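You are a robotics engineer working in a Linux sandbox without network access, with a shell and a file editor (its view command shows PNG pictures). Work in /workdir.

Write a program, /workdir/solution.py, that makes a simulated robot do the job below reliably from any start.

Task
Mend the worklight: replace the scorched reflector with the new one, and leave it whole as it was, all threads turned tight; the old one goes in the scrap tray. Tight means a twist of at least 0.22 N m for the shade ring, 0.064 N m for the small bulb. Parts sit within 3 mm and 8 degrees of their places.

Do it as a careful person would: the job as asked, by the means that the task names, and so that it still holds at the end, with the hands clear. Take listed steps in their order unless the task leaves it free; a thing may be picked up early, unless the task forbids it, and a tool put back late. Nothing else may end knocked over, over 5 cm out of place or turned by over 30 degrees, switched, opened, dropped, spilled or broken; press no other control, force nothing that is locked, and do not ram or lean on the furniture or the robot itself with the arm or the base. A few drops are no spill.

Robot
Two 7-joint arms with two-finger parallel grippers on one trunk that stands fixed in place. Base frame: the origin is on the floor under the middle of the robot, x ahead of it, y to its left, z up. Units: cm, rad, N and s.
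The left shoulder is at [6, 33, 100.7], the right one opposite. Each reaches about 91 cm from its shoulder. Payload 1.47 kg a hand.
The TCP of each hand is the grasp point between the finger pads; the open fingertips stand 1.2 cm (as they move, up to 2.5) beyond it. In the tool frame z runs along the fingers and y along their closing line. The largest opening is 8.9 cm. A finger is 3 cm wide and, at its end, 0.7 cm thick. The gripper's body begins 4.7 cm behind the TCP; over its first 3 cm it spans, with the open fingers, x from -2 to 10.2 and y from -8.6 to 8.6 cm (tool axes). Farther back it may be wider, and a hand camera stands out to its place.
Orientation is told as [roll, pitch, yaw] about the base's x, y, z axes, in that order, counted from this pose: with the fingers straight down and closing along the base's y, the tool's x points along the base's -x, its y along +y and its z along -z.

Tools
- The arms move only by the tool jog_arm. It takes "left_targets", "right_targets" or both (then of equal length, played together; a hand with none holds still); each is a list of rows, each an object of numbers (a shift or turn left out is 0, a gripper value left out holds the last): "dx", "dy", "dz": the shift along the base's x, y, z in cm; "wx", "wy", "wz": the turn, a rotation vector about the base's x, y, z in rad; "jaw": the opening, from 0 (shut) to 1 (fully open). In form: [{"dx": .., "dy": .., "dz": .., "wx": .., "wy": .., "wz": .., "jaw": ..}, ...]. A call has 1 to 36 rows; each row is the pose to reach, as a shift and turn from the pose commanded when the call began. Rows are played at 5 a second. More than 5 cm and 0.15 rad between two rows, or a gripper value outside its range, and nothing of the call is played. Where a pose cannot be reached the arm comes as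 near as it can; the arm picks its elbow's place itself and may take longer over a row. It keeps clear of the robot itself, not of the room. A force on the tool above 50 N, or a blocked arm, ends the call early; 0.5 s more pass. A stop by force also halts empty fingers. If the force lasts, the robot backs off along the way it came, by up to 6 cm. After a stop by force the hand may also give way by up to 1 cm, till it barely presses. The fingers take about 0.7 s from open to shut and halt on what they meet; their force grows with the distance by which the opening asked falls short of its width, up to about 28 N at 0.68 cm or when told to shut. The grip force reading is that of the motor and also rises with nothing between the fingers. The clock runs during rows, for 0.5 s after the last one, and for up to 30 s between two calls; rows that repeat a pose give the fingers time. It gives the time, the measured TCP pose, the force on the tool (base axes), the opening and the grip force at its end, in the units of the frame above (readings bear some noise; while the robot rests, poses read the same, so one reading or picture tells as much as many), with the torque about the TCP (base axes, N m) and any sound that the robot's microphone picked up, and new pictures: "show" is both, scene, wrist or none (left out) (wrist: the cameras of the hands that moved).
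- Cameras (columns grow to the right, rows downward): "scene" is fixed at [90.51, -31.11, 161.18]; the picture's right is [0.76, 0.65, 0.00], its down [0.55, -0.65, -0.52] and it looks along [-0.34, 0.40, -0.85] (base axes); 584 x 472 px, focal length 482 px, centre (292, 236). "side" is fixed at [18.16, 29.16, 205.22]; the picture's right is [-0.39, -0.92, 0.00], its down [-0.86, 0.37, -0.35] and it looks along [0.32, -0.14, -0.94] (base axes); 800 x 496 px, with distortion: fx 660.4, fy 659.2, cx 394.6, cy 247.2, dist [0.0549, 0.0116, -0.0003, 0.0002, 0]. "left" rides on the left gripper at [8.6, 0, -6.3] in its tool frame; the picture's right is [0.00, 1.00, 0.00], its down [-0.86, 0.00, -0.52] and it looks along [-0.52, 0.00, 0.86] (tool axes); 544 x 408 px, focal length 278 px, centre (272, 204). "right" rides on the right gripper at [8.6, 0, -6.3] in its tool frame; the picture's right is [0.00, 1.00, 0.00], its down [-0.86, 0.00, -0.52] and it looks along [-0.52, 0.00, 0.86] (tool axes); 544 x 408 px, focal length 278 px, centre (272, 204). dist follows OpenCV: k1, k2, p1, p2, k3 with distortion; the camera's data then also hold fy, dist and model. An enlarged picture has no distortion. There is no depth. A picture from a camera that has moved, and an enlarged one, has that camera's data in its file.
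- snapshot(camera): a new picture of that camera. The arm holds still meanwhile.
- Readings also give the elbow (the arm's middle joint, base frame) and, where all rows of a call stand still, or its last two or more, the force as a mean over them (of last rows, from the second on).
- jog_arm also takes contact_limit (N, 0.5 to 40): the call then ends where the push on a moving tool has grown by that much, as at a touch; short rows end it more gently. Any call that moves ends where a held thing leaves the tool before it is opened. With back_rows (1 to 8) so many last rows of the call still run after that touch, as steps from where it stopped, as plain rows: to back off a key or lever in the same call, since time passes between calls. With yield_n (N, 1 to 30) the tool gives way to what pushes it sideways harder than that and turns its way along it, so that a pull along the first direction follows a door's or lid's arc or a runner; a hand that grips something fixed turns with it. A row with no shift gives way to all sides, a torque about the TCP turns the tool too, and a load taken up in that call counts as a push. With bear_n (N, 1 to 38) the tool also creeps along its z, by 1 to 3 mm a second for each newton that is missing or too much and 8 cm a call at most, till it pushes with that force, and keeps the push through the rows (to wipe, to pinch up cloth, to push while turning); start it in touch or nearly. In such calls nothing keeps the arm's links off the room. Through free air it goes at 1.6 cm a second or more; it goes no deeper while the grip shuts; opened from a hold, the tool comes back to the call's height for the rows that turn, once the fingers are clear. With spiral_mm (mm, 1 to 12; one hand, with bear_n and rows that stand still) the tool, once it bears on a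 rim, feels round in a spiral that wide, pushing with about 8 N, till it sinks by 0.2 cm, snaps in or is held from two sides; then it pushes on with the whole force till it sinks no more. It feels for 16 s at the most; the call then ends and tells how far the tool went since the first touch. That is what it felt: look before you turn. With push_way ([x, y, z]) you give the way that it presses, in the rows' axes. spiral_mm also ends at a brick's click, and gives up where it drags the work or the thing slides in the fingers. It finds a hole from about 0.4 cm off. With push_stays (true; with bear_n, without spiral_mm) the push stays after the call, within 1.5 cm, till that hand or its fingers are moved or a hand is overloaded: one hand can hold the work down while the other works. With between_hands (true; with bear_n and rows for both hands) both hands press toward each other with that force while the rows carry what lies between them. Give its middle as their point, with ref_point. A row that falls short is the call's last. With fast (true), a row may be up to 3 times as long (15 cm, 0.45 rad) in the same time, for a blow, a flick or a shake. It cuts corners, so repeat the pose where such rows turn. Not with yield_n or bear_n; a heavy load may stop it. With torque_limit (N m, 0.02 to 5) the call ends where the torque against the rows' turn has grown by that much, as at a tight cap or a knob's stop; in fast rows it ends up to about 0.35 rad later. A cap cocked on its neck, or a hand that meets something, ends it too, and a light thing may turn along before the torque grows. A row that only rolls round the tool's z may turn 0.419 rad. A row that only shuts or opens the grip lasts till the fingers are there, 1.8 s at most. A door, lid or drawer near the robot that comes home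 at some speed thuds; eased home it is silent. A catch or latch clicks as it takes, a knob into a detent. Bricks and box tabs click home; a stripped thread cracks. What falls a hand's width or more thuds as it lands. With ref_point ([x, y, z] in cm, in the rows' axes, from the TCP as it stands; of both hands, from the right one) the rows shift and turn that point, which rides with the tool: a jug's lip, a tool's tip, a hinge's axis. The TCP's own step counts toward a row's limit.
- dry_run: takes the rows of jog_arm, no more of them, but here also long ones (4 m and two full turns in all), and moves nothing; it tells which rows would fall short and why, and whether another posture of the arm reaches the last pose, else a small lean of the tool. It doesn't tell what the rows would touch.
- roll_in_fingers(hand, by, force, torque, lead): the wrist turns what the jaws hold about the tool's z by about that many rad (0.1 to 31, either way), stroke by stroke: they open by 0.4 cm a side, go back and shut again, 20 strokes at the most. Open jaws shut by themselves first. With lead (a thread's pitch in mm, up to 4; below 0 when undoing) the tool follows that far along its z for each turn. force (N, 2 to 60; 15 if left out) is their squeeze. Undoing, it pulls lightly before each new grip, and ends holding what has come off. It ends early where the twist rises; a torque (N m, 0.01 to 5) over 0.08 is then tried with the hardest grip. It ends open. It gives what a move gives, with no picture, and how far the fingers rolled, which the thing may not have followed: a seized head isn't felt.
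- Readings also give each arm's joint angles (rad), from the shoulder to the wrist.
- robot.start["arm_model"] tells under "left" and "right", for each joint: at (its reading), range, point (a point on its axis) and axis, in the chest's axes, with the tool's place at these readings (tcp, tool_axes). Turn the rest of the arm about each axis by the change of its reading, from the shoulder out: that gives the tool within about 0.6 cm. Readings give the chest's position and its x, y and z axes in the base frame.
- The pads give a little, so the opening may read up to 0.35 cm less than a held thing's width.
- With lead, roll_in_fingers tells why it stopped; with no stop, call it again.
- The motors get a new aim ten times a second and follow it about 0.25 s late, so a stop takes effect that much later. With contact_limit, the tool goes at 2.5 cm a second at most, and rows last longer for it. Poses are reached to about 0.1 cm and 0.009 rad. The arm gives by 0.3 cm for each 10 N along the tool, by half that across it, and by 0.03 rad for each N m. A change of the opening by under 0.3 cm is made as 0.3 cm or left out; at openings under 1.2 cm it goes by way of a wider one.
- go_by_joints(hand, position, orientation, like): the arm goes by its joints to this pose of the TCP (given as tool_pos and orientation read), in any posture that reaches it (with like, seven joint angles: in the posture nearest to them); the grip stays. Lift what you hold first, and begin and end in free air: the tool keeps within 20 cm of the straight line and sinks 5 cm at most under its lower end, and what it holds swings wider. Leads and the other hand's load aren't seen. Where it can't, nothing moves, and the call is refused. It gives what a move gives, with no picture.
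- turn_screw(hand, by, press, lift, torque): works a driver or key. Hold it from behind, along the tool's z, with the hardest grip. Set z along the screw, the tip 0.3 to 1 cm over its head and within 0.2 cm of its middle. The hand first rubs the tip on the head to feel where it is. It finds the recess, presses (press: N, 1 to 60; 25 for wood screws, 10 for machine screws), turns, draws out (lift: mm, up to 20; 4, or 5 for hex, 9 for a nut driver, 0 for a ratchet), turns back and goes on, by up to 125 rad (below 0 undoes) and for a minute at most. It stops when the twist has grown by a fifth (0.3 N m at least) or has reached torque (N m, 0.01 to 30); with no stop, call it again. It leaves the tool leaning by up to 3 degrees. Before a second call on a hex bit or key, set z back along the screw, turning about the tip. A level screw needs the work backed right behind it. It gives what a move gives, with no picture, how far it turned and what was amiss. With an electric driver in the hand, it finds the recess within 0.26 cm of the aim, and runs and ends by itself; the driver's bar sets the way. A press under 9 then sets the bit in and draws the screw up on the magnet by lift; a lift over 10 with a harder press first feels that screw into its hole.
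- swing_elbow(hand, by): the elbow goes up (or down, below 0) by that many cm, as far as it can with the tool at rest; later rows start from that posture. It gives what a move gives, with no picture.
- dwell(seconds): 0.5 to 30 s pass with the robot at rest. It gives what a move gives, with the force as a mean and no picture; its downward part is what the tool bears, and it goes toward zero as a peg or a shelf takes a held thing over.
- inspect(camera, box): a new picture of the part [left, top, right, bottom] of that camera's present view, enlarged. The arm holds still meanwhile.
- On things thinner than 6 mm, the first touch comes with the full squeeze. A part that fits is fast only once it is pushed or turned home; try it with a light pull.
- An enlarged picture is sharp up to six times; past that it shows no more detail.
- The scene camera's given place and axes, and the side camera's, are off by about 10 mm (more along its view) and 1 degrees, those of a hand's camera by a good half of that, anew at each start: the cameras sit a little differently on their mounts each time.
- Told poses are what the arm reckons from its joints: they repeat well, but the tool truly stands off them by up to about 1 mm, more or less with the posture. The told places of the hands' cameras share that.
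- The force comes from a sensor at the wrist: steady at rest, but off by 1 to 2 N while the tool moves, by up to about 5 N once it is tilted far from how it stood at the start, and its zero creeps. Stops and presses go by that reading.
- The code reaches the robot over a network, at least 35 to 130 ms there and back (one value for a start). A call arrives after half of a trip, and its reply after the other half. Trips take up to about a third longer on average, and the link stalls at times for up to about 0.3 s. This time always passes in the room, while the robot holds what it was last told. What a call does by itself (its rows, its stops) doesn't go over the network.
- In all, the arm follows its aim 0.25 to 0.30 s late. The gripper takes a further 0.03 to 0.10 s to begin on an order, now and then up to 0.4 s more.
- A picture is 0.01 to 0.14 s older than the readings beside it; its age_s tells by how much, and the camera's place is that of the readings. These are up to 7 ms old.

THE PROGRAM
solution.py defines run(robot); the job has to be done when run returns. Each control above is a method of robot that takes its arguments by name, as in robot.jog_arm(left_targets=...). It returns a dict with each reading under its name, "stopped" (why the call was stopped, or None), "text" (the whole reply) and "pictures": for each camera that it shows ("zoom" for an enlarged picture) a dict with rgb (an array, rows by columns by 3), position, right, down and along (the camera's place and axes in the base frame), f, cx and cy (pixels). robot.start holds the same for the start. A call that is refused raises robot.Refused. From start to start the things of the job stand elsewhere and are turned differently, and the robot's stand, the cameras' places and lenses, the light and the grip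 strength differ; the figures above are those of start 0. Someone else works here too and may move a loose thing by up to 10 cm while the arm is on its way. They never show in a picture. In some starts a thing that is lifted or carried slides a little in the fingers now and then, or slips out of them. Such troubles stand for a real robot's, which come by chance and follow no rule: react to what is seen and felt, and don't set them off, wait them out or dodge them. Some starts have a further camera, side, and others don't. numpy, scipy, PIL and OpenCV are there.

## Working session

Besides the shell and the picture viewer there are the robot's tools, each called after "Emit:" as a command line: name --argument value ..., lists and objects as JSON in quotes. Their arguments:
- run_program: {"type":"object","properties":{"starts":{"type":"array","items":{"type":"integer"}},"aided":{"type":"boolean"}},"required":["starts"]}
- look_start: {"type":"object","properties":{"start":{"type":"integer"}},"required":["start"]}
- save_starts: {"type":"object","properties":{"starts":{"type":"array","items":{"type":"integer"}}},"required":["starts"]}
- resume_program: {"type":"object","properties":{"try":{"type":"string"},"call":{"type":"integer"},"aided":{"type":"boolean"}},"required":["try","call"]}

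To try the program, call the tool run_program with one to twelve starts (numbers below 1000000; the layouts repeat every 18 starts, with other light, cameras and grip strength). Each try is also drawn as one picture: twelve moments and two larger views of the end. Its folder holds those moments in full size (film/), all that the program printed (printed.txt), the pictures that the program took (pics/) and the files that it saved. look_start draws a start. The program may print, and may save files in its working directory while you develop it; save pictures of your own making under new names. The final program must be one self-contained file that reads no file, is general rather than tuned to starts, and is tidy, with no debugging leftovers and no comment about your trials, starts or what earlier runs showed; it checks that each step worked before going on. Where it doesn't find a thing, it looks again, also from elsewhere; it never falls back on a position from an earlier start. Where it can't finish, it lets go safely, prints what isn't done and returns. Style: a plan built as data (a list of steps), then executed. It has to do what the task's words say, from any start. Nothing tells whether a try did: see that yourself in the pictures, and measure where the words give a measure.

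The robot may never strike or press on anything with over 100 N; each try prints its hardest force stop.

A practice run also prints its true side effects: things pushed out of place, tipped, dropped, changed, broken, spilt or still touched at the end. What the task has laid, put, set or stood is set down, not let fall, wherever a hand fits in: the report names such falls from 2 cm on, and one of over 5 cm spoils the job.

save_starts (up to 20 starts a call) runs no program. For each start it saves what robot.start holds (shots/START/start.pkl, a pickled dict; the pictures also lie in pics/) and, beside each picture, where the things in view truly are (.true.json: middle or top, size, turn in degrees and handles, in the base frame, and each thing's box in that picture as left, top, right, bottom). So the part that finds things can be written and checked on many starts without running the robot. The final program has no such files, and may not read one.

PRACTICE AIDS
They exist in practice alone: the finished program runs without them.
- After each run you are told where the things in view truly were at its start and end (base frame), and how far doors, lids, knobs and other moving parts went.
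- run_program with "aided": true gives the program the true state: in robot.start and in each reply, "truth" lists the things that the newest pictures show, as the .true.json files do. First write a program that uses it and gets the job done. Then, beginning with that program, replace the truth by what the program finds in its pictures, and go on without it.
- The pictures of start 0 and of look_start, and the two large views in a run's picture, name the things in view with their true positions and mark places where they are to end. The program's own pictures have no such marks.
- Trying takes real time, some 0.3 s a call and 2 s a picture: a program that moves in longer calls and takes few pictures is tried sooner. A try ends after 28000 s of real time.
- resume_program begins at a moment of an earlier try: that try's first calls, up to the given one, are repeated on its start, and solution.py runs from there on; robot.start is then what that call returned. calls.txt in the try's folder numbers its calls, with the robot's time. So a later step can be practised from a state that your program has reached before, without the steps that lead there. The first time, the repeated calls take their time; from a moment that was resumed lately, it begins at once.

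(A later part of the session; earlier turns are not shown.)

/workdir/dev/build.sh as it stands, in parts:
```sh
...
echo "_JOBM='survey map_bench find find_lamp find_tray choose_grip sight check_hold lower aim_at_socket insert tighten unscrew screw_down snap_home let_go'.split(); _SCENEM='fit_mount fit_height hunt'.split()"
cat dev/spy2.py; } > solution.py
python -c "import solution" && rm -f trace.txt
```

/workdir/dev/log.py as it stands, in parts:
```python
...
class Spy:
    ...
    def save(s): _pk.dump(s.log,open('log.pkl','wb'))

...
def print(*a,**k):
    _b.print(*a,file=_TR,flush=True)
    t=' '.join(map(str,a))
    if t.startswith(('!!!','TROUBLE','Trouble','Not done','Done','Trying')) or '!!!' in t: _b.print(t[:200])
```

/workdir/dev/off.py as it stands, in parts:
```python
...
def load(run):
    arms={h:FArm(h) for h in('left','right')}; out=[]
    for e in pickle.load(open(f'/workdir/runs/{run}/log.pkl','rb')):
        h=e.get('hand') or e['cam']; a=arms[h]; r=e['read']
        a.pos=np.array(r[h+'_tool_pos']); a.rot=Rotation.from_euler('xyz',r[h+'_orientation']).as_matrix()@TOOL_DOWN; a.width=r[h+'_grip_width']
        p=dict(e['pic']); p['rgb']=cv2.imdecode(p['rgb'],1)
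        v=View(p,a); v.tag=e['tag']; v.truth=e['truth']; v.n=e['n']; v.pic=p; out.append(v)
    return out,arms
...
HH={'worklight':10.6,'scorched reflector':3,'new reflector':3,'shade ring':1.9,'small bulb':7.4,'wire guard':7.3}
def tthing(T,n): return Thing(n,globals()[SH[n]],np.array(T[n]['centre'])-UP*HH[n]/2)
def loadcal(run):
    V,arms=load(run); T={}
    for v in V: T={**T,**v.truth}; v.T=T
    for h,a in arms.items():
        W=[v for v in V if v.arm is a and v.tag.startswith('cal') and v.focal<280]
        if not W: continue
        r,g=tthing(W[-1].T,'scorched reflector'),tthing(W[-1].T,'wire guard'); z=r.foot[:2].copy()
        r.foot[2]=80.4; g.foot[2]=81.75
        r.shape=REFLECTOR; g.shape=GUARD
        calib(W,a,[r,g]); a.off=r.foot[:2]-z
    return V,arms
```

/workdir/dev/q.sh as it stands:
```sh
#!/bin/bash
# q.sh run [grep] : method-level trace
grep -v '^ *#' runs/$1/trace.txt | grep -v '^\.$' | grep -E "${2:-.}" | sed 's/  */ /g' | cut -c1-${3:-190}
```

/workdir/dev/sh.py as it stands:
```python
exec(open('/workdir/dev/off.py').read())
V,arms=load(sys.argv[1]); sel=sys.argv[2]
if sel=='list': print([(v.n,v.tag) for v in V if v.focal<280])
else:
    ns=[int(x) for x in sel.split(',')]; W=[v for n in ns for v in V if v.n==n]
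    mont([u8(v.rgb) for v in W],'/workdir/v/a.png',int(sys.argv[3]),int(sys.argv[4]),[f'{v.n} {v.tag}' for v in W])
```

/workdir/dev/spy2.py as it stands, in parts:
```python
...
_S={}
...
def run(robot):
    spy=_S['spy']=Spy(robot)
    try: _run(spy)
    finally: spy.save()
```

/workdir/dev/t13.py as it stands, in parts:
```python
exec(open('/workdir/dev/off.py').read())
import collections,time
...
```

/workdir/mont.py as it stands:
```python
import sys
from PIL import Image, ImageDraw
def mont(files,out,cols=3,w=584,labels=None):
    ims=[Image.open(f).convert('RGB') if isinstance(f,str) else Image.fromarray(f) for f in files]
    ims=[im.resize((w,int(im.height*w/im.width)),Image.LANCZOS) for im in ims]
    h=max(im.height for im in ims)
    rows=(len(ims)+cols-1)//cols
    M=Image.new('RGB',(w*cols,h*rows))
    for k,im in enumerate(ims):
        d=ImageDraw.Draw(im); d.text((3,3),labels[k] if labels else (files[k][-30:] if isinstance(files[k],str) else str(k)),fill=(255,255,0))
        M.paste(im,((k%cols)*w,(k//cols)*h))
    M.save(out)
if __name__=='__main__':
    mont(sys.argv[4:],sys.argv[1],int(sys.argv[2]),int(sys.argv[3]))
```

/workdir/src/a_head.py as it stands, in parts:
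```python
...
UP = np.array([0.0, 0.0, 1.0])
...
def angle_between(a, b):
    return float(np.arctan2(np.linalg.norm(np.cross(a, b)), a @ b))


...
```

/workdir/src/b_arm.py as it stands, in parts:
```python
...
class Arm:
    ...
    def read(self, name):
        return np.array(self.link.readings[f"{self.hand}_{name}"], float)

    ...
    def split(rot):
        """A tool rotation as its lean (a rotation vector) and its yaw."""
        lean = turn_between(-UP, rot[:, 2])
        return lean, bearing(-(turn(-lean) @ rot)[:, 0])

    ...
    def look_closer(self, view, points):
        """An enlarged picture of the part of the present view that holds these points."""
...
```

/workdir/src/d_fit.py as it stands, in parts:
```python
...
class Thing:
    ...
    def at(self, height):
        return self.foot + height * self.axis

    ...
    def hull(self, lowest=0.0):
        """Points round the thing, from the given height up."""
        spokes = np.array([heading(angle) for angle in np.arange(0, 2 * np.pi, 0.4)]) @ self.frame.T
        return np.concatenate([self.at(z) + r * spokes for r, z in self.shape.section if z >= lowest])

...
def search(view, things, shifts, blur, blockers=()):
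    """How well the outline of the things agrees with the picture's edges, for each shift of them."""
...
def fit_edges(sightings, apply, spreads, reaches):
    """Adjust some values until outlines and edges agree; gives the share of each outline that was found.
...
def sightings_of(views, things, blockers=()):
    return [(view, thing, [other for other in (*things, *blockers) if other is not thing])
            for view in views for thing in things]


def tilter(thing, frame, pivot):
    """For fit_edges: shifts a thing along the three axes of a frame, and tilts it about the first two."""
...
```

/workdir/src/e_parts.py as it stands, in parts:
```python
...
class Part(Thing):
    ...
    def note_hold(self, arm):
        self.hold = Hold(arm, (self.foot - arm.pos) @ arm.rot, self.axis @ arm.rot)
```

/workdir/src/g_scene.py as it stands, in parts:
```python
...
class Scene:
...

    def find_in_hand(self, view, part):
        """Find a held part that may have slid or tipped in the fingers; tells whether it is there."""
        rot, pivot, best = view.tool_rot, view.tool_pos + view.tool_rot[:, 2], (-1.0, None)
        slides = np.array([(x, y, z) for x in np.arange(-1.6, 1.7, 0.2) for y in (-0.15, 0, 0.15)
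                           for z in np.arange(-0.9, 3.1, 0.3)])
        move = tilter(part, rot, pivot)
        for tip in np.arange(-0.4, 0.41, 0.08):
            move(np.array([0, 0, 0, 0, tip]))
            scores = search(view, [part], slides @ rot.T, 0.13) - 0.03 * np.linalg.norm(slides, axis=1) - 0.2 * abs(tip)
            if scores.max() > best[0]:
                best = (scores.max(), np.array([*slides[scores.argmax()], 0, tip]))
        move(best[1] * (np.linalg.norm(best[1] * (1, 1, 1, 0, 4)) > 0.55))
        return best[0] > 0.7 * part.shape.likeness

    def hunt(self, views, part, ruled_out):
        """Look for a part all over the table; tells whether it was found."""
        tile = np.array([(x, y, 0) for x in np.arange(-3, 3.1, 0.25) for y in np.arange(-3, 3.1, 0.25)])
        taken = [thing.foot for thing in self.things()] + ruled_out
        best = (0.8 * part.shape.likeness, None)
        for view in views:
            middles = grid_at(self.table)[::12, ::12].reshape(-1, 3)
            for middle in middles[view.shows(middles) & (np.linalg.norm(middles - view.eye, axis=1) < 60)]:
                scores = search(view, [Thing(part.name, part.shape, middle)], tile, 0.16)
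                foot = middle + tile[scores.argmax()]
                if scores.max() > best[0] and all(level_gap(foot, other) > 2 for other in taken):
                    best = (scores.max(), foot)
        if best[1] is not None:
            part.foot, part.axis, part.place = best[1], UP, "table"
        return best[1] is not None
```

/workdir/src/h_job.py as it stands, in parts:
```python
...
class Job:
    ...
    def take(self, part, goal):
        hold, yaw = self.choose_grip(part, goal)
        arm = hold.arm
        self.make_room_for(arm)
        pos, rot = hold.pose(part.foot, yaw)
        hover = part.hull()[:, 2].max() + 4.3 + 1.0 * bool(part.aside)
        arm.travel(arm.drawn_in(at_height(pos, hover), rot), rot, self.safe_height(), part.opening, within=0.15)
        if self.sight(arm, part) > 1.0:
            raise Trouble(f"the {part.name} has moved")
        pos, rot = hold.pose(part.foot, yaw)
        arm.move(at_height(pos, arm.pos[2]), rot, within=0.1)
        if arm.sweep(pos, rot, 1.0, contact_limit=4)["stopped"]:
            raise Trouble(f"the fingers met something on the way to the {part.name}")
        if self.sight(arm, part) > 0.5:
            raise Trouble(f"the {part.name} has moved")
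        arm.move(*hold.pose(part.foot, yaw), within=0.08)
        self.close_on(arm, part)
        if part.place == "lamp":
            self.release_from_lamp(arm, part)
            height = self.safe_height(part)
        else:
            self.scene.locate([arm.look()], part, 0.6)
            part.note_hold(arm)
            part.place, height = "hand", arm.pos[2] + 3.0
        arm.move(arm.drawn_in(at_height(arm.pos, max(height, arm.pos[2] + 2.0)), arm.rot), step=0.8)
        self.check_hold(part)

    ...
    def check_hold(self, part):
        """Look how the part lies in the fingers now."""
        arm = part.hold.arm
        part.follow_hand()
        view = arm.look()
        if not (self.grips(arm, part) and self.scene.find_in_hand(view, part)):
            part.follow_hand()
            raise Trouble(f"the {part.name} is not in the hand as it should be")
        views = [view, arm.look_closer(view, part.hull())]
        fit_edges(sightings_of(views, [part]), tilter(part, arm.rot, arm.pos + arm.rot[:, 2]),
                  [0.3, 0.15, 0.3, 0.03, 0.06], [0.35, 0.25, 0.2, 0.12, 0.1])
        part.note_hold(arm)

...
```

```bash
cd /workdir && dev/q.sh 030_start27 'bul|MOUNT|guar' | head -30; python dev/sh.py 030_start27 list | tr -d "'" | cut -c200-900
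```

```text
FIT_MOUNT worklight@[ 65.67 -17.69 72.24] err[-0.03 0.01 0.24] tilt 0/0 left [ 0.03 -0.29 -0.03] [-1.23 -0.12 0.24] 
FIT_MOUNT worklight@[ 65.73 -17.6 71.83] err[ 0.03 0.1 -0.17] tilt 0/0 right [ 0.5 -0.55 -0.29] [ 0.15 0.09 -0.02] 
FIT_MOUNT worklight@[ 65.73 -17.74 72.05] err[ 0.03 -0.04 0.05] tilt 0/0 left [ 0.03 -0.3 0.18] [-1.33 -0.15 0.25] 
FIT_MOUNT worklight@[ 65.73 -17.6 72.05] err[0.03 0.1 0.05] tilt 0/0 right [ 0.5 -0.55 -0.51] [ 0.16 0.1 -0.03] 
CHOOSE_GRIP wire guar@[ 65.73 -17.6 81.8 ] lamp err[0.03 0.1 0.02] tilt 0/0 right [0. 0. 4.6] [ 0. 0. -1.] 
SIGHT wire guar@[ 65.73 -17.62 81.8 ] lamp err[0.03 0.08 0.02] tilt 0/0 0.02 
SIGHT wire guar@[ 65.66 -17.62 81.8 ] lamp err[-0.04 0.08 0.02] tilt 0/0 0.06 
CHECK_HOLD wire guar@[ 65.65 -17.58 89.3 ] hand err[-0.06 0.03 0.13] tilt 0/0 hold [ 0.01 -0.06 4.68] [0.16 0.18] 
CHECK_HOLD wire guar@[ 74.98 -26.96 75.08] hand err[0.08 0.14 0.1 ] tilt 0/0 hold [-0.07 -0.1 4.6 ] [-0.33 0.1 ] 
LOWER wire guar@[ 75.02 -26.99 72.16] hand err[0.02 0.11 0.18] tilt 0/0 0.11 
SIGHT wire guar@[ 75.04 -27.04 72.05] table err[0.04 0.06 0.07] tilt 0/0 0.05 
LET_GO wire guar@[ 75.04 -27.04 72.05] table err[0.04 0.06 0.07] tilt 0/0 
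CHOOSE_GRIP small bul@[ 65.66 -17.62 80.65] lamp err[-0.04 0.08 0.02] tilt 0/0 right [0. 0. 5.4] [ 0. 0. -1.] 
SIGHT small bul@[ 65.71 -17.6 80.65] lamp err[0.01 0.1 0.02] tilt 0/0 0.05 
SIGHT small bul@[ 65.67 -17.61 80.65] lamp err[-0.03 0.09 0.02] tilt 0/0 0.05 
UNSCREW small bul@[ 65.67 -17.61 80.65] lamp err[-0.03 0.09 -1.38] tilt 0/0 ??? 
CHECK_HOLD small bul@[ 66.23 -17.32 83.86] hand err[ 0.93 0.47 -0.98] tilt 5/0 ??? hold [-0.61 0.05 6.45] [-9.2 0.08] 
CHECK_HOLD small bul@[67.41 3.29 75.29] hand err[-0.39 0.83 -0.75] tilt 4/6 ??? hold [-0.65 -0.38 6.27] [-4.26 6.09] 
LOWER small bul@[67.05 2.96 71.2 ] hand err[-0.45 0.77 -0.83] tilt 0/4 ??? -0.85 
Trouble: the small bulb did not come down on the bare table.
TRUTH worklight [65.7, -17.7, 77.3] t0 y-118.0 | scorched [65.7, -17.7, 81.9] t0 y-118.0 | new refle [66.2, 17.6, 73.5] t0 y1.0 | shade rin [65.7, -17.7, 81.5] t0 y-118.0 | small bul [67.5, 
CHECK_HOLD small bul@[66.85 3.04 75.16] hand err[ 0.11 -0.67 -0.77] tilt 3/4 ??? hold [-0.56 -0.59 6.15] [-1.69 10.78] 
LOWER small bul@[67.01 3.01 71.23] hand err[ 0.13 -0.7 -0.79] tilt 0/1 ??? -0.82 
Trouble: the small bulb did not come down on the bare table.
TRUTH worklight [65.7, -17.7, 77.3] t0 y-118.0 | scorched [65.7, -17.7, 81.9] t0 y-118.0 | new refle [66.2, 17.6, 73.5] t0 y1.0 | shade rin [65.7, -17.7, 81.5] t0 y-118.0 | small bul [66.9, 
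CHECK_HOLD small bul@[67.24 3.56 75.94] hand err[ 0.02 -0.04 0.11] tilt 1/1 hold [ 0.01 -0.65 5.26] [ 0.2 12.28] 
LOWER small bul@[67.01 2.99 72.07] hand err[-0. -0.01 0.04] tilt 0/1 0.02 
SIGHT small bul@[67.06 3.09 72.05] table err[0.06 0.09 0.02] tilt 0/0 0.11 
LET_GO small bul@[67.06 3.09 72.05] table err[0.06 0.09 0.02] tilt 0/0 
TRUTH worklight [65.7, -17.7, 77.3] t0 y-118.0 | scorched [70.6, -45.0, 73.9] t0 y-164.0 | new refle [65.7, -17.8, 81.9] t0 y-70.0 | shade rin [67.6, -28.6, 72.9] t0 y123.0 | small bul [67.0
:wire guard), (56, sight:wire guard), (59, sight:small bulb), (62, sight:small bulb), (67, check_hold:small bulb), (73, check_hold:small bulb), (87, check_hold:small bulb), (99, check_hold:small bulb), (109, sight:small bulb), (112, sight:shade ring), (115, sight:shade ring), (119, unscrew:shade ring), (125, check_hold:shade ring), (130, check_hold:shade ring), (140, sight:shade ring), (143, find_tray:), (145, sight:scorched reflector), (148, sight:scorched reflector), (152, check_hold:scorched reflector), (156, check_hold:scorched reflector), (165, sight:scorched reflector), (168, find_tray:), (172, sight:new reflector), (177, sight:new reflector), (181, recover), (183, check_hold:new reflec
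```

```bash
cd /workdir && python dev/sh.py 030_start27 68,74,88,100 4 400
```

```text
(no output)
```

View /workdir/v/a.png

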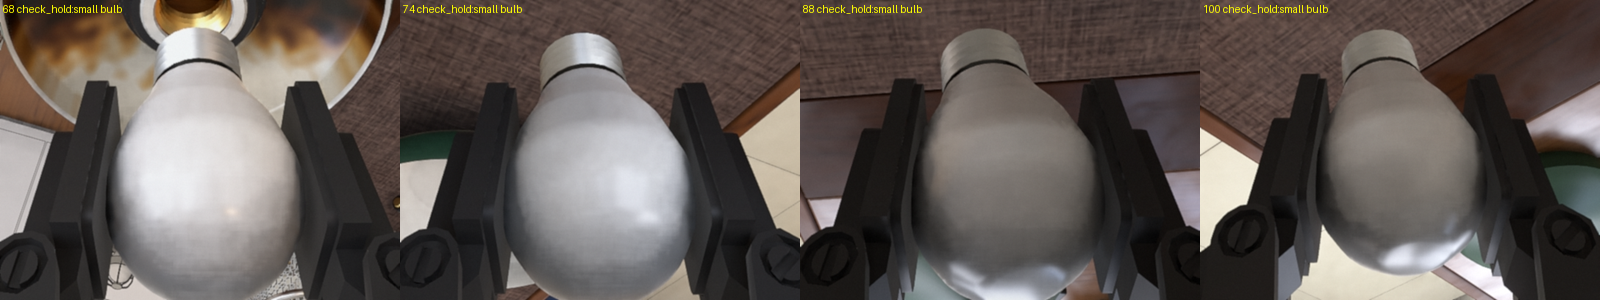

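```bash
cd /workdir && python - <<'E'
s=open('src/g_scene.py').read()
a=s.index("    def find_in_hand"); b=s.index("    def hunt(")
s=s[:a]+s[b:]
open('src/g_scene.py','w').write(s)
s=open('src/d_fit.py').read().rstrip()+'''


def fit_held(views, thing, reaches):
    """Fit the place and the tilt of a thing between the fingers; gives the share of its outline that was found."""
    rot = views[0].tool_rot
    move = tilter(thing, rot, views[0].tool_pos + rot[:, 2])
    return min(fit_edges(sightings_of(views, [thing]), move, [0.3, 0.15, 0.3, 0.05, 0.06], reaches))


def find_held(view, thing):
    """Find a thing that may have slid or tipped between the fingers; tells whether it is there."""
    rot = view.tool_rot
    move = tilter(thing, rot, view.tool_pos + rot[:, 2])
    slides = np.array([(x, y, z) for x in np.arange(-1.6, 1.7, 0.2) for y in (-0.2, 0, 0.2)
                       for z in np.arange(-0.9, 3.1, 0.3)])
    guesses = []
    for sway in (-0.12, 0, 0.12):
        for tip in np.arange(-0.4, 0.41, 0.1):
            move(np.array([0, 0, 0, sway, tip]))
            scores = search(view, [thing], slides @ rot.T, 0.15)
            guesses.append((scores.max(), [*slides[scores.argmax()], sway, tip]))
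    fits = []
    for handicap, guess in [(0.0, np.zeros(5))] + [(0.05, guess) for _, guess in sorted(guesses)[-5:]]:
        move(np.array(guess))
        fits.append((fit_held([view], thing, [0.35, 0.25, 0.2, 0.12]) - handicap, thing.foot, thing.axis))
    support, thing.foot, thing.axis = max(fits, key=lambda fit: fit[0])
    return support > 0.42


'''
open('src/d_fit.py','w').write(s)
s=open('src/h_job.py').read()
s=s.replace("self.scene.find_in_hand(view, part)","find_held(view, part)")
a=s.index("        views = [view, arm.look_closer(view, part.hull())]"); b=s.index("        part.note_hold(arm)\n\n    # -- putting")
s=s[:a]+"        fit_held([view, arm.look_closer(view, part.hull())], part, [0.2, 0.12, 0.1])\n"+s[b:]
open('src/h_job.py','w').write(s)
s=open('dev/off.py').read()
s=s.replace("W=[v for v in V if v.arm is a and v.tag.startswith('cal') and v.focal<280]","W=[v for v in V if v.arm is a and (v.tag.startswith('cal') or v.tag=='') and v.focal<280][:3]\n        if os.path.exists(f'/workdir/runs/{run}/mounts.pkl'): a.mount=pickle.load(open(f'/workdir/runs/{run}/mounts.pkl','rb'))[h]; continue")
open('dev/off.py','w').write(s)
s=open('dev/spy2.py').read().replace("    finally: spy.save()","    finally: spy.save(); _pk.dump({a.hand:a.mount for a in _S['job'].arms},open('mounts.pkl','wb'))")
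open('dev/spy2.py','w').write(s)
E
cat > dev/t14.py <<'E'
exec(open('/workdir/dev/off.py').read())
import collections,time
rng=np.random.default_rng(0); res=collections.defaultdict(list)
for r in sys.argv[1].split(','):
  V,arms=loadcal(r)
  for v0,v in zip(V,V[1:]):
    tg,_,nm=v.tag.partition(':')
    if v.focal<280 or tg not in('check_hold','held','above') or (len(sys.argv)>2 and sys.argv[2] not in nm): continue
    c=np.array(v.T[nm]['centre']); R=v.tool_rot; H=HH[nm]
    for trial in range(2):
        t=tthing(v.T,nm); t.axis=-R[:,2] if 'refl' not in nm else UP; t.foot=c-H/2*t.axis
        d=np.zeros(5) if trial==0 else rng.uniform([-.6,0,-2,-.1*('bulb' in nm),-.2],[.6,0,0,.1*('bulb' in nm),.2])
        tilter(t,R,v.tool_pos+R[:,2])(d); t0=time.time()
        ok=find_held(v0,t); s=fit_held([v0,v],t,[.2,.12,.1]); e=(t.at(H/2)-c)@R; ti=np.degrees(angle_between(t.axis,UP))-v.T[nm]['tilt']
        res[nm[-9:],trial].append([*e,ti,s,time.time()-t0])
        if not ok or np.abs(e).max()>.3 or abs(ti)>2.5: print(r,v.n,nm,trial,ok,e,round(ti,1),round(s,2),d)
for k,R in sorted(res.items()):
    R=np.array(R); print(k,len(R),'mean',R[:,:4].mean(0).round(2),'sd',R[:,:4].std(0).round(2),'sup>%.2f t%.1f'%(R[:,4].min(),R[:,5].mean()))
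E
time python dev/t14.py 030_start27,030_start18,030_start20,030_start23,022_start27
```

```text
030_start18 241 small bulb 1 True [-0.706 -0.155  0.95 ] 21.2 0.5 [-0.31   0.    -1.548 -0.075 -0.085]
030_start20 70 small bulb 1 True [-0.926 -0.005  1.069] 2.2 0.57 [-0.588  0.    -1.843  0.031 -0.09 ]
030_start23 74 small bulb 1 True [ 0.4    0.161 -0.688] 2.4 0.72 [ 0.253  0.    -0.985  0.058 -0.163]
('hade ring', 0) 14 mean [-0.08 -0.02 -0.05  0.17] sd [0.06 0.07 0.04 0.24] sup>0.37 t1.1
('hade ring', 1) 14 mean [-0.08 -0.02 -0.05  0.17] sd [0.06 0.07 0.04 0.24] sup>0.40 t1.0
('ire guard', 0) 14 mean [-0.03 -0.03 -0.09  0.23] sd [0.07 0.05 0.03 0.27] sup>0.41 t1.5
('ire guard', 1) 14 mean [-0.02 -0.04 -0.09  0.2 ] sd [0.05 0.06 0.03 0.2 ] sup>0.41 t1.4
('mall bulb', 0) 16 mean [-0.06 -0.01 -0.04  0.04] sd [0.07 0.05 0.04 0.58] sup>0.66 t0.6
('mall bulb', 1) 16 mean [-0.13 -0.01  0.04  1.78] sd [0.29 0.07 0.4  5.09] sup>0.50 t0.5
('reflector', 0) 16 mean [-0.01  0.04 -0.07  0.1 ] sd [0.06 0.05 0.04 0.36] sup>0.78 t0.7
('reflector', 1) 16 mean [-0.01  0.04 -0.07  0.13] sd [0.06 0.06 0.06 0.39] sup>0.77 t0.7
real	2m1.968s
user	2m1.554s
sys	0m2.487s
```

```bash
cd /workdir; ls; wc -l src/*.py; cat dev/build.sh; cat src/a_head.py src/b_arm.py src/c_view.py
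```

```text
dev
mont.py
pics
runs
shots
solution.py
src
start0
summ.py
v
   66 src/a_head.py
  181 src/b_arm.py
   66 src/c_view.py
  256 src/d_fit.py
   78 src/e_parts.py
  184 src/f_bench.py
  101 src/g_scene.py
  431 src/h_job.py
   41 src/i_plan.py
 1404 total
#!/bin/bash
cd /workdir
{ cat src/*.py dev/log.py
echo "_JOBM='survey map_bench find find_lamp find_tray choose_grip sight check_hold lower aim_at_socket insert tighten unscrew screw_down snap_home let_go'.split(); _SCENEM='fit_mount fit_height hunt'.split()"
cat dev/spy2.py; } > solution.py
python -c "import solution" && rm -f trace.txt
"""Mend the worklight: take it apart, swap the reflector and build it up again.

Lengths are in cm, angles in rad, forces in N and twists in N m; places are in the base frame.
"""
from dataclasses import dataclass, field
from functools import cached_property

import cv2
import numpy as np
from scipy import interpolate, ndimage
from scipy.spatial.transform import Rotation

UP = np.array([0.0, 0.0, 1.0])
TOOL_DOWN = np.diag([-1.0, 1.0, -1.0])
FULL_OPENING = 8.9


class Trouble(Exception):
    """A step did not work out; it may be tried again."""


def turn(vector):
    return Rotation.from_rotvec(vector).as_matrix()


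def turn_between(a, b):
    """The shortest turn, as a rotation vector, that takes direction a to direction b."""
    axis = np.cross(a, b)
    size = np.linalg.norm(axis)
    return axis / size * np.arctan2(size, a @ b) if size > 1e-9 else np.zeros(3)


def angle_between(a, b):
    return float(np.arctan2(np.linalg.norm(np.cross(a, b)), a @ b))


def unit(vector):
    return vector / np.linalg.norm(vector, axis=-1, keepdims=True)


def heading(angle):
    return np.array([np.cos(angle), np.sin(angle), 0.0])


def bearing(vector):
    return float(np.arctan2(vector[1], vector[0]))


def level_gap(a, b):
    return float(np.hypot(a[0] - b[0], a[1] - b[1]))


def at_height(point, z):
    return np.array([point[0], point[1], z])


def tool_rotation(yaw, lean=0.0, toward=0.0):
    """Fingers down, turned by yaw, then leaning so that they point toward the given bearing."""
    return turn(lean * np.cross(heading(toward), UP)) @ turn(yaw * UP) @ TOOL_DOWN


def fingertip(opening):
    """How far the fingertips stand beyond the TCP at this opening."""
    return float(np.interp(opening, [0, 3, 5.7, 6.7, FULL_OPENING], [2.36, 2.35, 2.05, 1.8, 1.2]))


# ---------------------------------------------------------------- the arms

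class Link:
    """Passes calls to the robot and keeps its newest readings."""

    def __init__(self, robot):
        self.robot = robot
        self.readings = robot.start

    def call(self, name, **arguments):
        try:
            reply = getattr(self.robot, name)(**arguments)
        except self.robot.Refused as refusal:
            raise Trouble(f"{name} was refused: {refusal}") from refusal
        if "left_tool_pos" in reply:
            self.readings = reply
        return reply


def heard(reply, sound):
    return any(line.startswith("heard") and sound in line for line in reply["text"].splitlines())


class Arm:
    WRIST_MARGIN = 0.55
    LEAST_SPARE = 0.5

    def __init__(self, link, hand):
        self.link, self.hand = link, hand
        self.side = 1 if hand == "left" else -1
        model = link.robot.start["arm_model"][hand]
        joints, tcp = np.array(model["point"]), np.array(model["tcp"])
        self.shoulder = np.array(link.readings["chest position"]) + joints[0]
        self.span = np.linalg.norm(joints[3] - joints[1]) + np.linalg.norm(joints[5] - joints[3])
        self.hand_length = abs((tcp - joints[5]) @ model["axis"][6])
        self.wrist_offset = np.linalg.norm(np.cross(tcp - joints[5], model["axis"][6]))
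        self.mount = np.zeros(6)

    def read(self, name):
        return np.array(self.link.readings[f"{self.hand}_{name}"], float)

    @property
    def pos(self):
        return self.read("tool_pos")

    @property
    def rot(self):
        return Rotation.from_euler("xyz", self.read("orientation")).as_matrix() @ TOOL_DOWN

    @property
    def width(self):
        return float(self.read("grip_width"))

    @property
    def force(self):
        mean = f"{self.hand}_mean force" in self.link.readings
        return self.read("mean force" if mean else "wrist_force")

    @property
    def twist(self):
        return float(self.read("wrist_torque")[2])

    def outward(self, pos):
        return bearing(pos - self.shoulder)

    def yaw_at(self, pos, roll):
        """The yaw for a wrist roll, counted from where the camera faces the shoulder."""
        return self.outward(pos) + self.side * roll

    def roll_of(self, pos, rot):
        return (self.side * (self.split(rot)[1] - self.outward(pos))) % (2 * np.pi)

    @staticmethod
    def split(rot):
        """A tool rotation as its lean (a rotation vector) and its yaw."""
        lean = turn_between(-UP, rot[:, 2])
        return lean, bearing(-(turn(-lean) @ rot)[:, 0])

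    def spare_reach(self, pos, rot):
        """How far the arm is from being stretched in this pose; below zero it cannot get there."""
        if abs(self.roll_of(pos, rot) - np.pi) > np.pi - self.WRIST_MARGIN:
            return -np.inf
        wrist = pos - self.hand_length * rot[:, 2] - self.shoulder
        along = wrist @ rot[:, 2]
        across = np.linalg.norm(wrist - along * rot[:, 2])
        return self.span - np.hypot(across - self.wrist_offset, along)

    def drawn_in(self, pos, rot):
        """The place nearest to pos, at its height, that the arm reaches with ease."""
        inward = -heading(self.outward(pos))
        places = (pos + shift * inward for shift in np.arange(0, 30, 0.25))
        return next((p for p in places if self.spare_reach(p, rot) > self.LEAST_SPARE), pos)

    def jog(self, rows, **options):
        return self.link.call("jog_arm", **{f"{self.hand}_targets": rows}, **options)

    def nudge(self, shift=(0, 0, 0), spin=(0, 0, 0), steps=1, hold=0, jaw=None, **options):
        """Shift and turn the commanded pose in equal steps, then stand still for some rows."""
        whole = np.concatenate([shift, spin]).astype(float)
        shares = [k / steps for k in range(1, steps + 1)] + [1.0] * hold
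        return self.jog([self.row(share * whole, jaw) for share in shares], **options)

    @staticmethod
    def row(values, jaw=None):
        row = dict(zip(("dx", "dy", "dz", "wx", "wy", "wz"), map(float, values)))
        if jaw is not None:
            row["jaw"] = float(np.clip(jaw / FULL_OPENING, 0, 1))
        return row

    def sweep(self, pos, rot, step, jaw=None, **options):
        """Go in a straight line, rolling the wrist the way round that its range allows."""
        first_pos, (first_lean, first_yaw) = self.pos, self.split(self.rot)
        lean, yaw = self.split(rot)
        wound = self.yaw_at(first_pos, self.read("joint angles")[6] + np.pi)
        first_yaw += 2 * np.pi * round((wound - first_yaw) / (2 * np.pi))
        if abs((yaw - first_yaw + np.pi) % (2 * np.pi) - np.pi) < 0.2:
            yaw += 2 * np.pi * round((first_yaw - yaw) / (2 * np.pi))
        else:
            yaw = self.yaw_at(pos, self.roll_of(pos, rot))
        swing = np.hypot(yaw - first_yaw, np.linalg.norm(lean - first_lean))
        count = int(np.ceil(max(np.linalg.norm(pos - first_pos) / step, swing / 0.14, 1)))
        path = [(first_pos + s * (pos - first_pos),
                 turn(first_lean + s * (lean - first_lean)) @ tool_rotation(first_yaw + s * (yaw - first_yaw)))
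                for s in np.linspace(0, 1, count + 1)]
        for k in range(0, count, 20):
            origin, facing = path[k]
            rows = [self.row([*(p - origin), *Rotation.from_matrix(r @ facing.T).as_rotvec()], jaw)
                    for p, r in path[k + 1:k + 21]]
            reply = self.jog(rows, **options)
            if reply["stopped"]:
                break
        return reply

    def move(self, pos, rot=None, jaw=None, step=3.0, within=0.4):
        """Go to a pose through free air, and make sure of having got there."""
        rot = self.rot if rot is None else rot
        reply = self.sweep(pos, rot, step, jaw)
        for _ in range(3):
            miss, twist = pos - self.pos, Rotation.from_matrix(rot @ self.rot.T).as_rotvec()
            if reply["stopped"] or np.linalg.norm(miss) + 8 * np.linalg.norm(twist) < within + 0.05:
                break
            reply = self.sweep(pos, rot, step) if np.linalg.norm(miss) > 0.3 else self.nudge(0.6 * miss, 0.6 * twist)
        if reply["stopped"]:
            raise Trouble(f"the {self.hand} arm was stopped: {reply['stopped']}")
        if np.linalg.norm(pos - self.pos) > 0.6:
            raise Trouble(f"the {self.hand} arm fell short")

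    def travel(self, pos, rot, height, jaw=None, within=0.4):
        """Rise to a safe height, cross over at no less than that, and come down to the pose."""
        if self.pos[2] < height - 0.5:
            self.move(self.drawn_in(at_height(self.pos, height), self.rot), step=2.0)
        if pos[2] < height - 0.5:
            self.move(self.drawn_in(at_height(pos, height), rot), rot, jaw)
        self.move(pos, rot, jaw, within=within)

    def feel(self, shift, limit=3.0, step=0.15):
        """Creep on until something is touched; tells whether it was."""
        steps = int(np.clip(np.ceil(np.linalg.norm(shift) / step), 1, 36))
        return bool(self.nudge(shift, steps=steps, contact_limit=limit)["stopped"])

    def set_jaw(self, *openings):
        self.jog([self.row(np.zeros(6), opening) for opening in openings])

    def roll(self, **arguments):
        """Turn a thing stroke by stroke; gives the angle rolled and why it ended."""
        reply = self.link.call("roll_in_fingers", hand=self.hand, **arguments)
        return float(reply.get("fingers rolled", 0.0)), reply["stopped"] or ""

    def look(self):
        return View(self.link.call("snapshot", camera=self.hand)["pictures"][self.hand], self)

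    def look_closer(self, view, points):
        """An enlarged picture of the part of the present view that holds these points."""
        pixels = np.clip(view.project(points), 0, view.size)
        share = np.clip((np.ptp(pixels, axis=0) / view.size).max() * 1.25, 0.25, 1.0)
        size = np.rint(share * view.size / 4) * 4
        corner = np.clip(np.rint((pixels.min(0) + pixels.max(0) - size) / 2), 0, view.size - size)
        box = [int(edge) for edge in (*corner, *(corner + size))]
        return View(self.link.call("inspect", camera=self.hand, box=box)["pictures"]["zoom"], self)


# ---------------------------------------------------------------- pictures

class View:
    """A picture from a hand's camera, together with the pose that the hand had."""

    def __init__(self, picture, arm):
        self.arm, self.tool_pos, self.tool_rot, self.opening = arm, arm.pos, arm.rot, arm.width
        self.rgb = np.asarray(picture["rgb"], np.float32)
        self.size = np.array(self.rgb.shape[1::-1])
        self.told_eye = np.array(picture["position"], float)
        self.told_axes = np.array([picture["right"], picture["down"], picture["along"]], float)
        self.focal = float(picture["f"])
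        self.centre = np.array([picture["cx"], picture["cy"]], float)
        self.line_maps = {}

    @property
    def eye(self):
        return self.told_eye + self.tool_rot @ self.arm.mount[:3]

    @property
    def axes(self):
        return self.told_axes @ turn(self.tool_rot @ self.arm.mount[3:]).T

    @cached_property
    def tones(self):
        """The picture without its grain, on a scale that is fair to dark things."""
        return np.log(cv2.GaussianBlur(self.rgb, (0, 0), 0.7 * np.sqrt(self.focal / 278)) + 25)

    def lines(self, sigma):
        """For each pixel: the direction of its edge (as a doubled angle), and the way that it gets lighter."""
        if sigma not in self.line_maps:
            tones = cv2.GaussianBlur(self.tones, (0, 0), 0.6 * sigma)
            dx, dy = (cv2.Sobel(tones, cv2.CV_32F, *order, scale=sigma / 8) for order in ((1, 0), (0, 1)))
            energy = (dx * dx + dy * dy).mean(-1) + 0.03 ** 2
            lines = np.dstack([(dx * dx - dy * dy).mean(-1) / energy, 2 * (dx * dy).mean(-1) / energy,
                               dx.mean(-1) / np.sqrt(energy), dy.mean(-1) / np.sqrt(energy)])
            self.line_maps[sigma] = cv2.GaussianBlur(lines, (0, 0), 0.6 * sigma)
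        return self.line_maps[sigma]

    def project(self, points):
        local = (points - self.eye) @ self.axes.T
        return local[..., :2] / np.maximum(local[..., 2:], 1e-3) * self.focal + self.centre - 0.5

    def scale(self, point):
        """Pixels to the centimetre at this point."""
        return self.focal / max((point - self.eye) @ self.axes[2], 1.0)

    def shows(self, points):
        """Which of the points lie in the picture, and not behind the fingers."""
        pixels = self.project(points)
        seen = ((pixels > 3) & (pixels < self.size - 4)).all(-1)
        eye, local = (self.eye - self.tool_pos) @ self.tool_rot, (points - self.tool_pos) @ self.tool_rot
        tip = fingertip(self.opening) + 0.15
        for x in (1.6, 0.0, -1.6):
            share = (eye[0] - x) / np.maximum(eye[0] - local[..., :1], 1e-3)
            _, y, z = np.moveaxis(eye + share * (local - eye), -1, 0)
            depth = np.abs(y) - self.opening / 2
            seen &= ~((share[..., 0] < 1) & (z < tip) & (depth > -0.15) & (depth < 1.0 + 0.4 * (tip - z)))
        return seen


def sample(image, pixels):
    pixels = np.clip(pixels, -1e4, 1e4).astype(np.float32)
    return cv2.remap(image, pixels[..., 0], pixels[..., 1], cv2.INTER_LINEAR, borderMode=cv2.BORDER_REPLICATE)
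```

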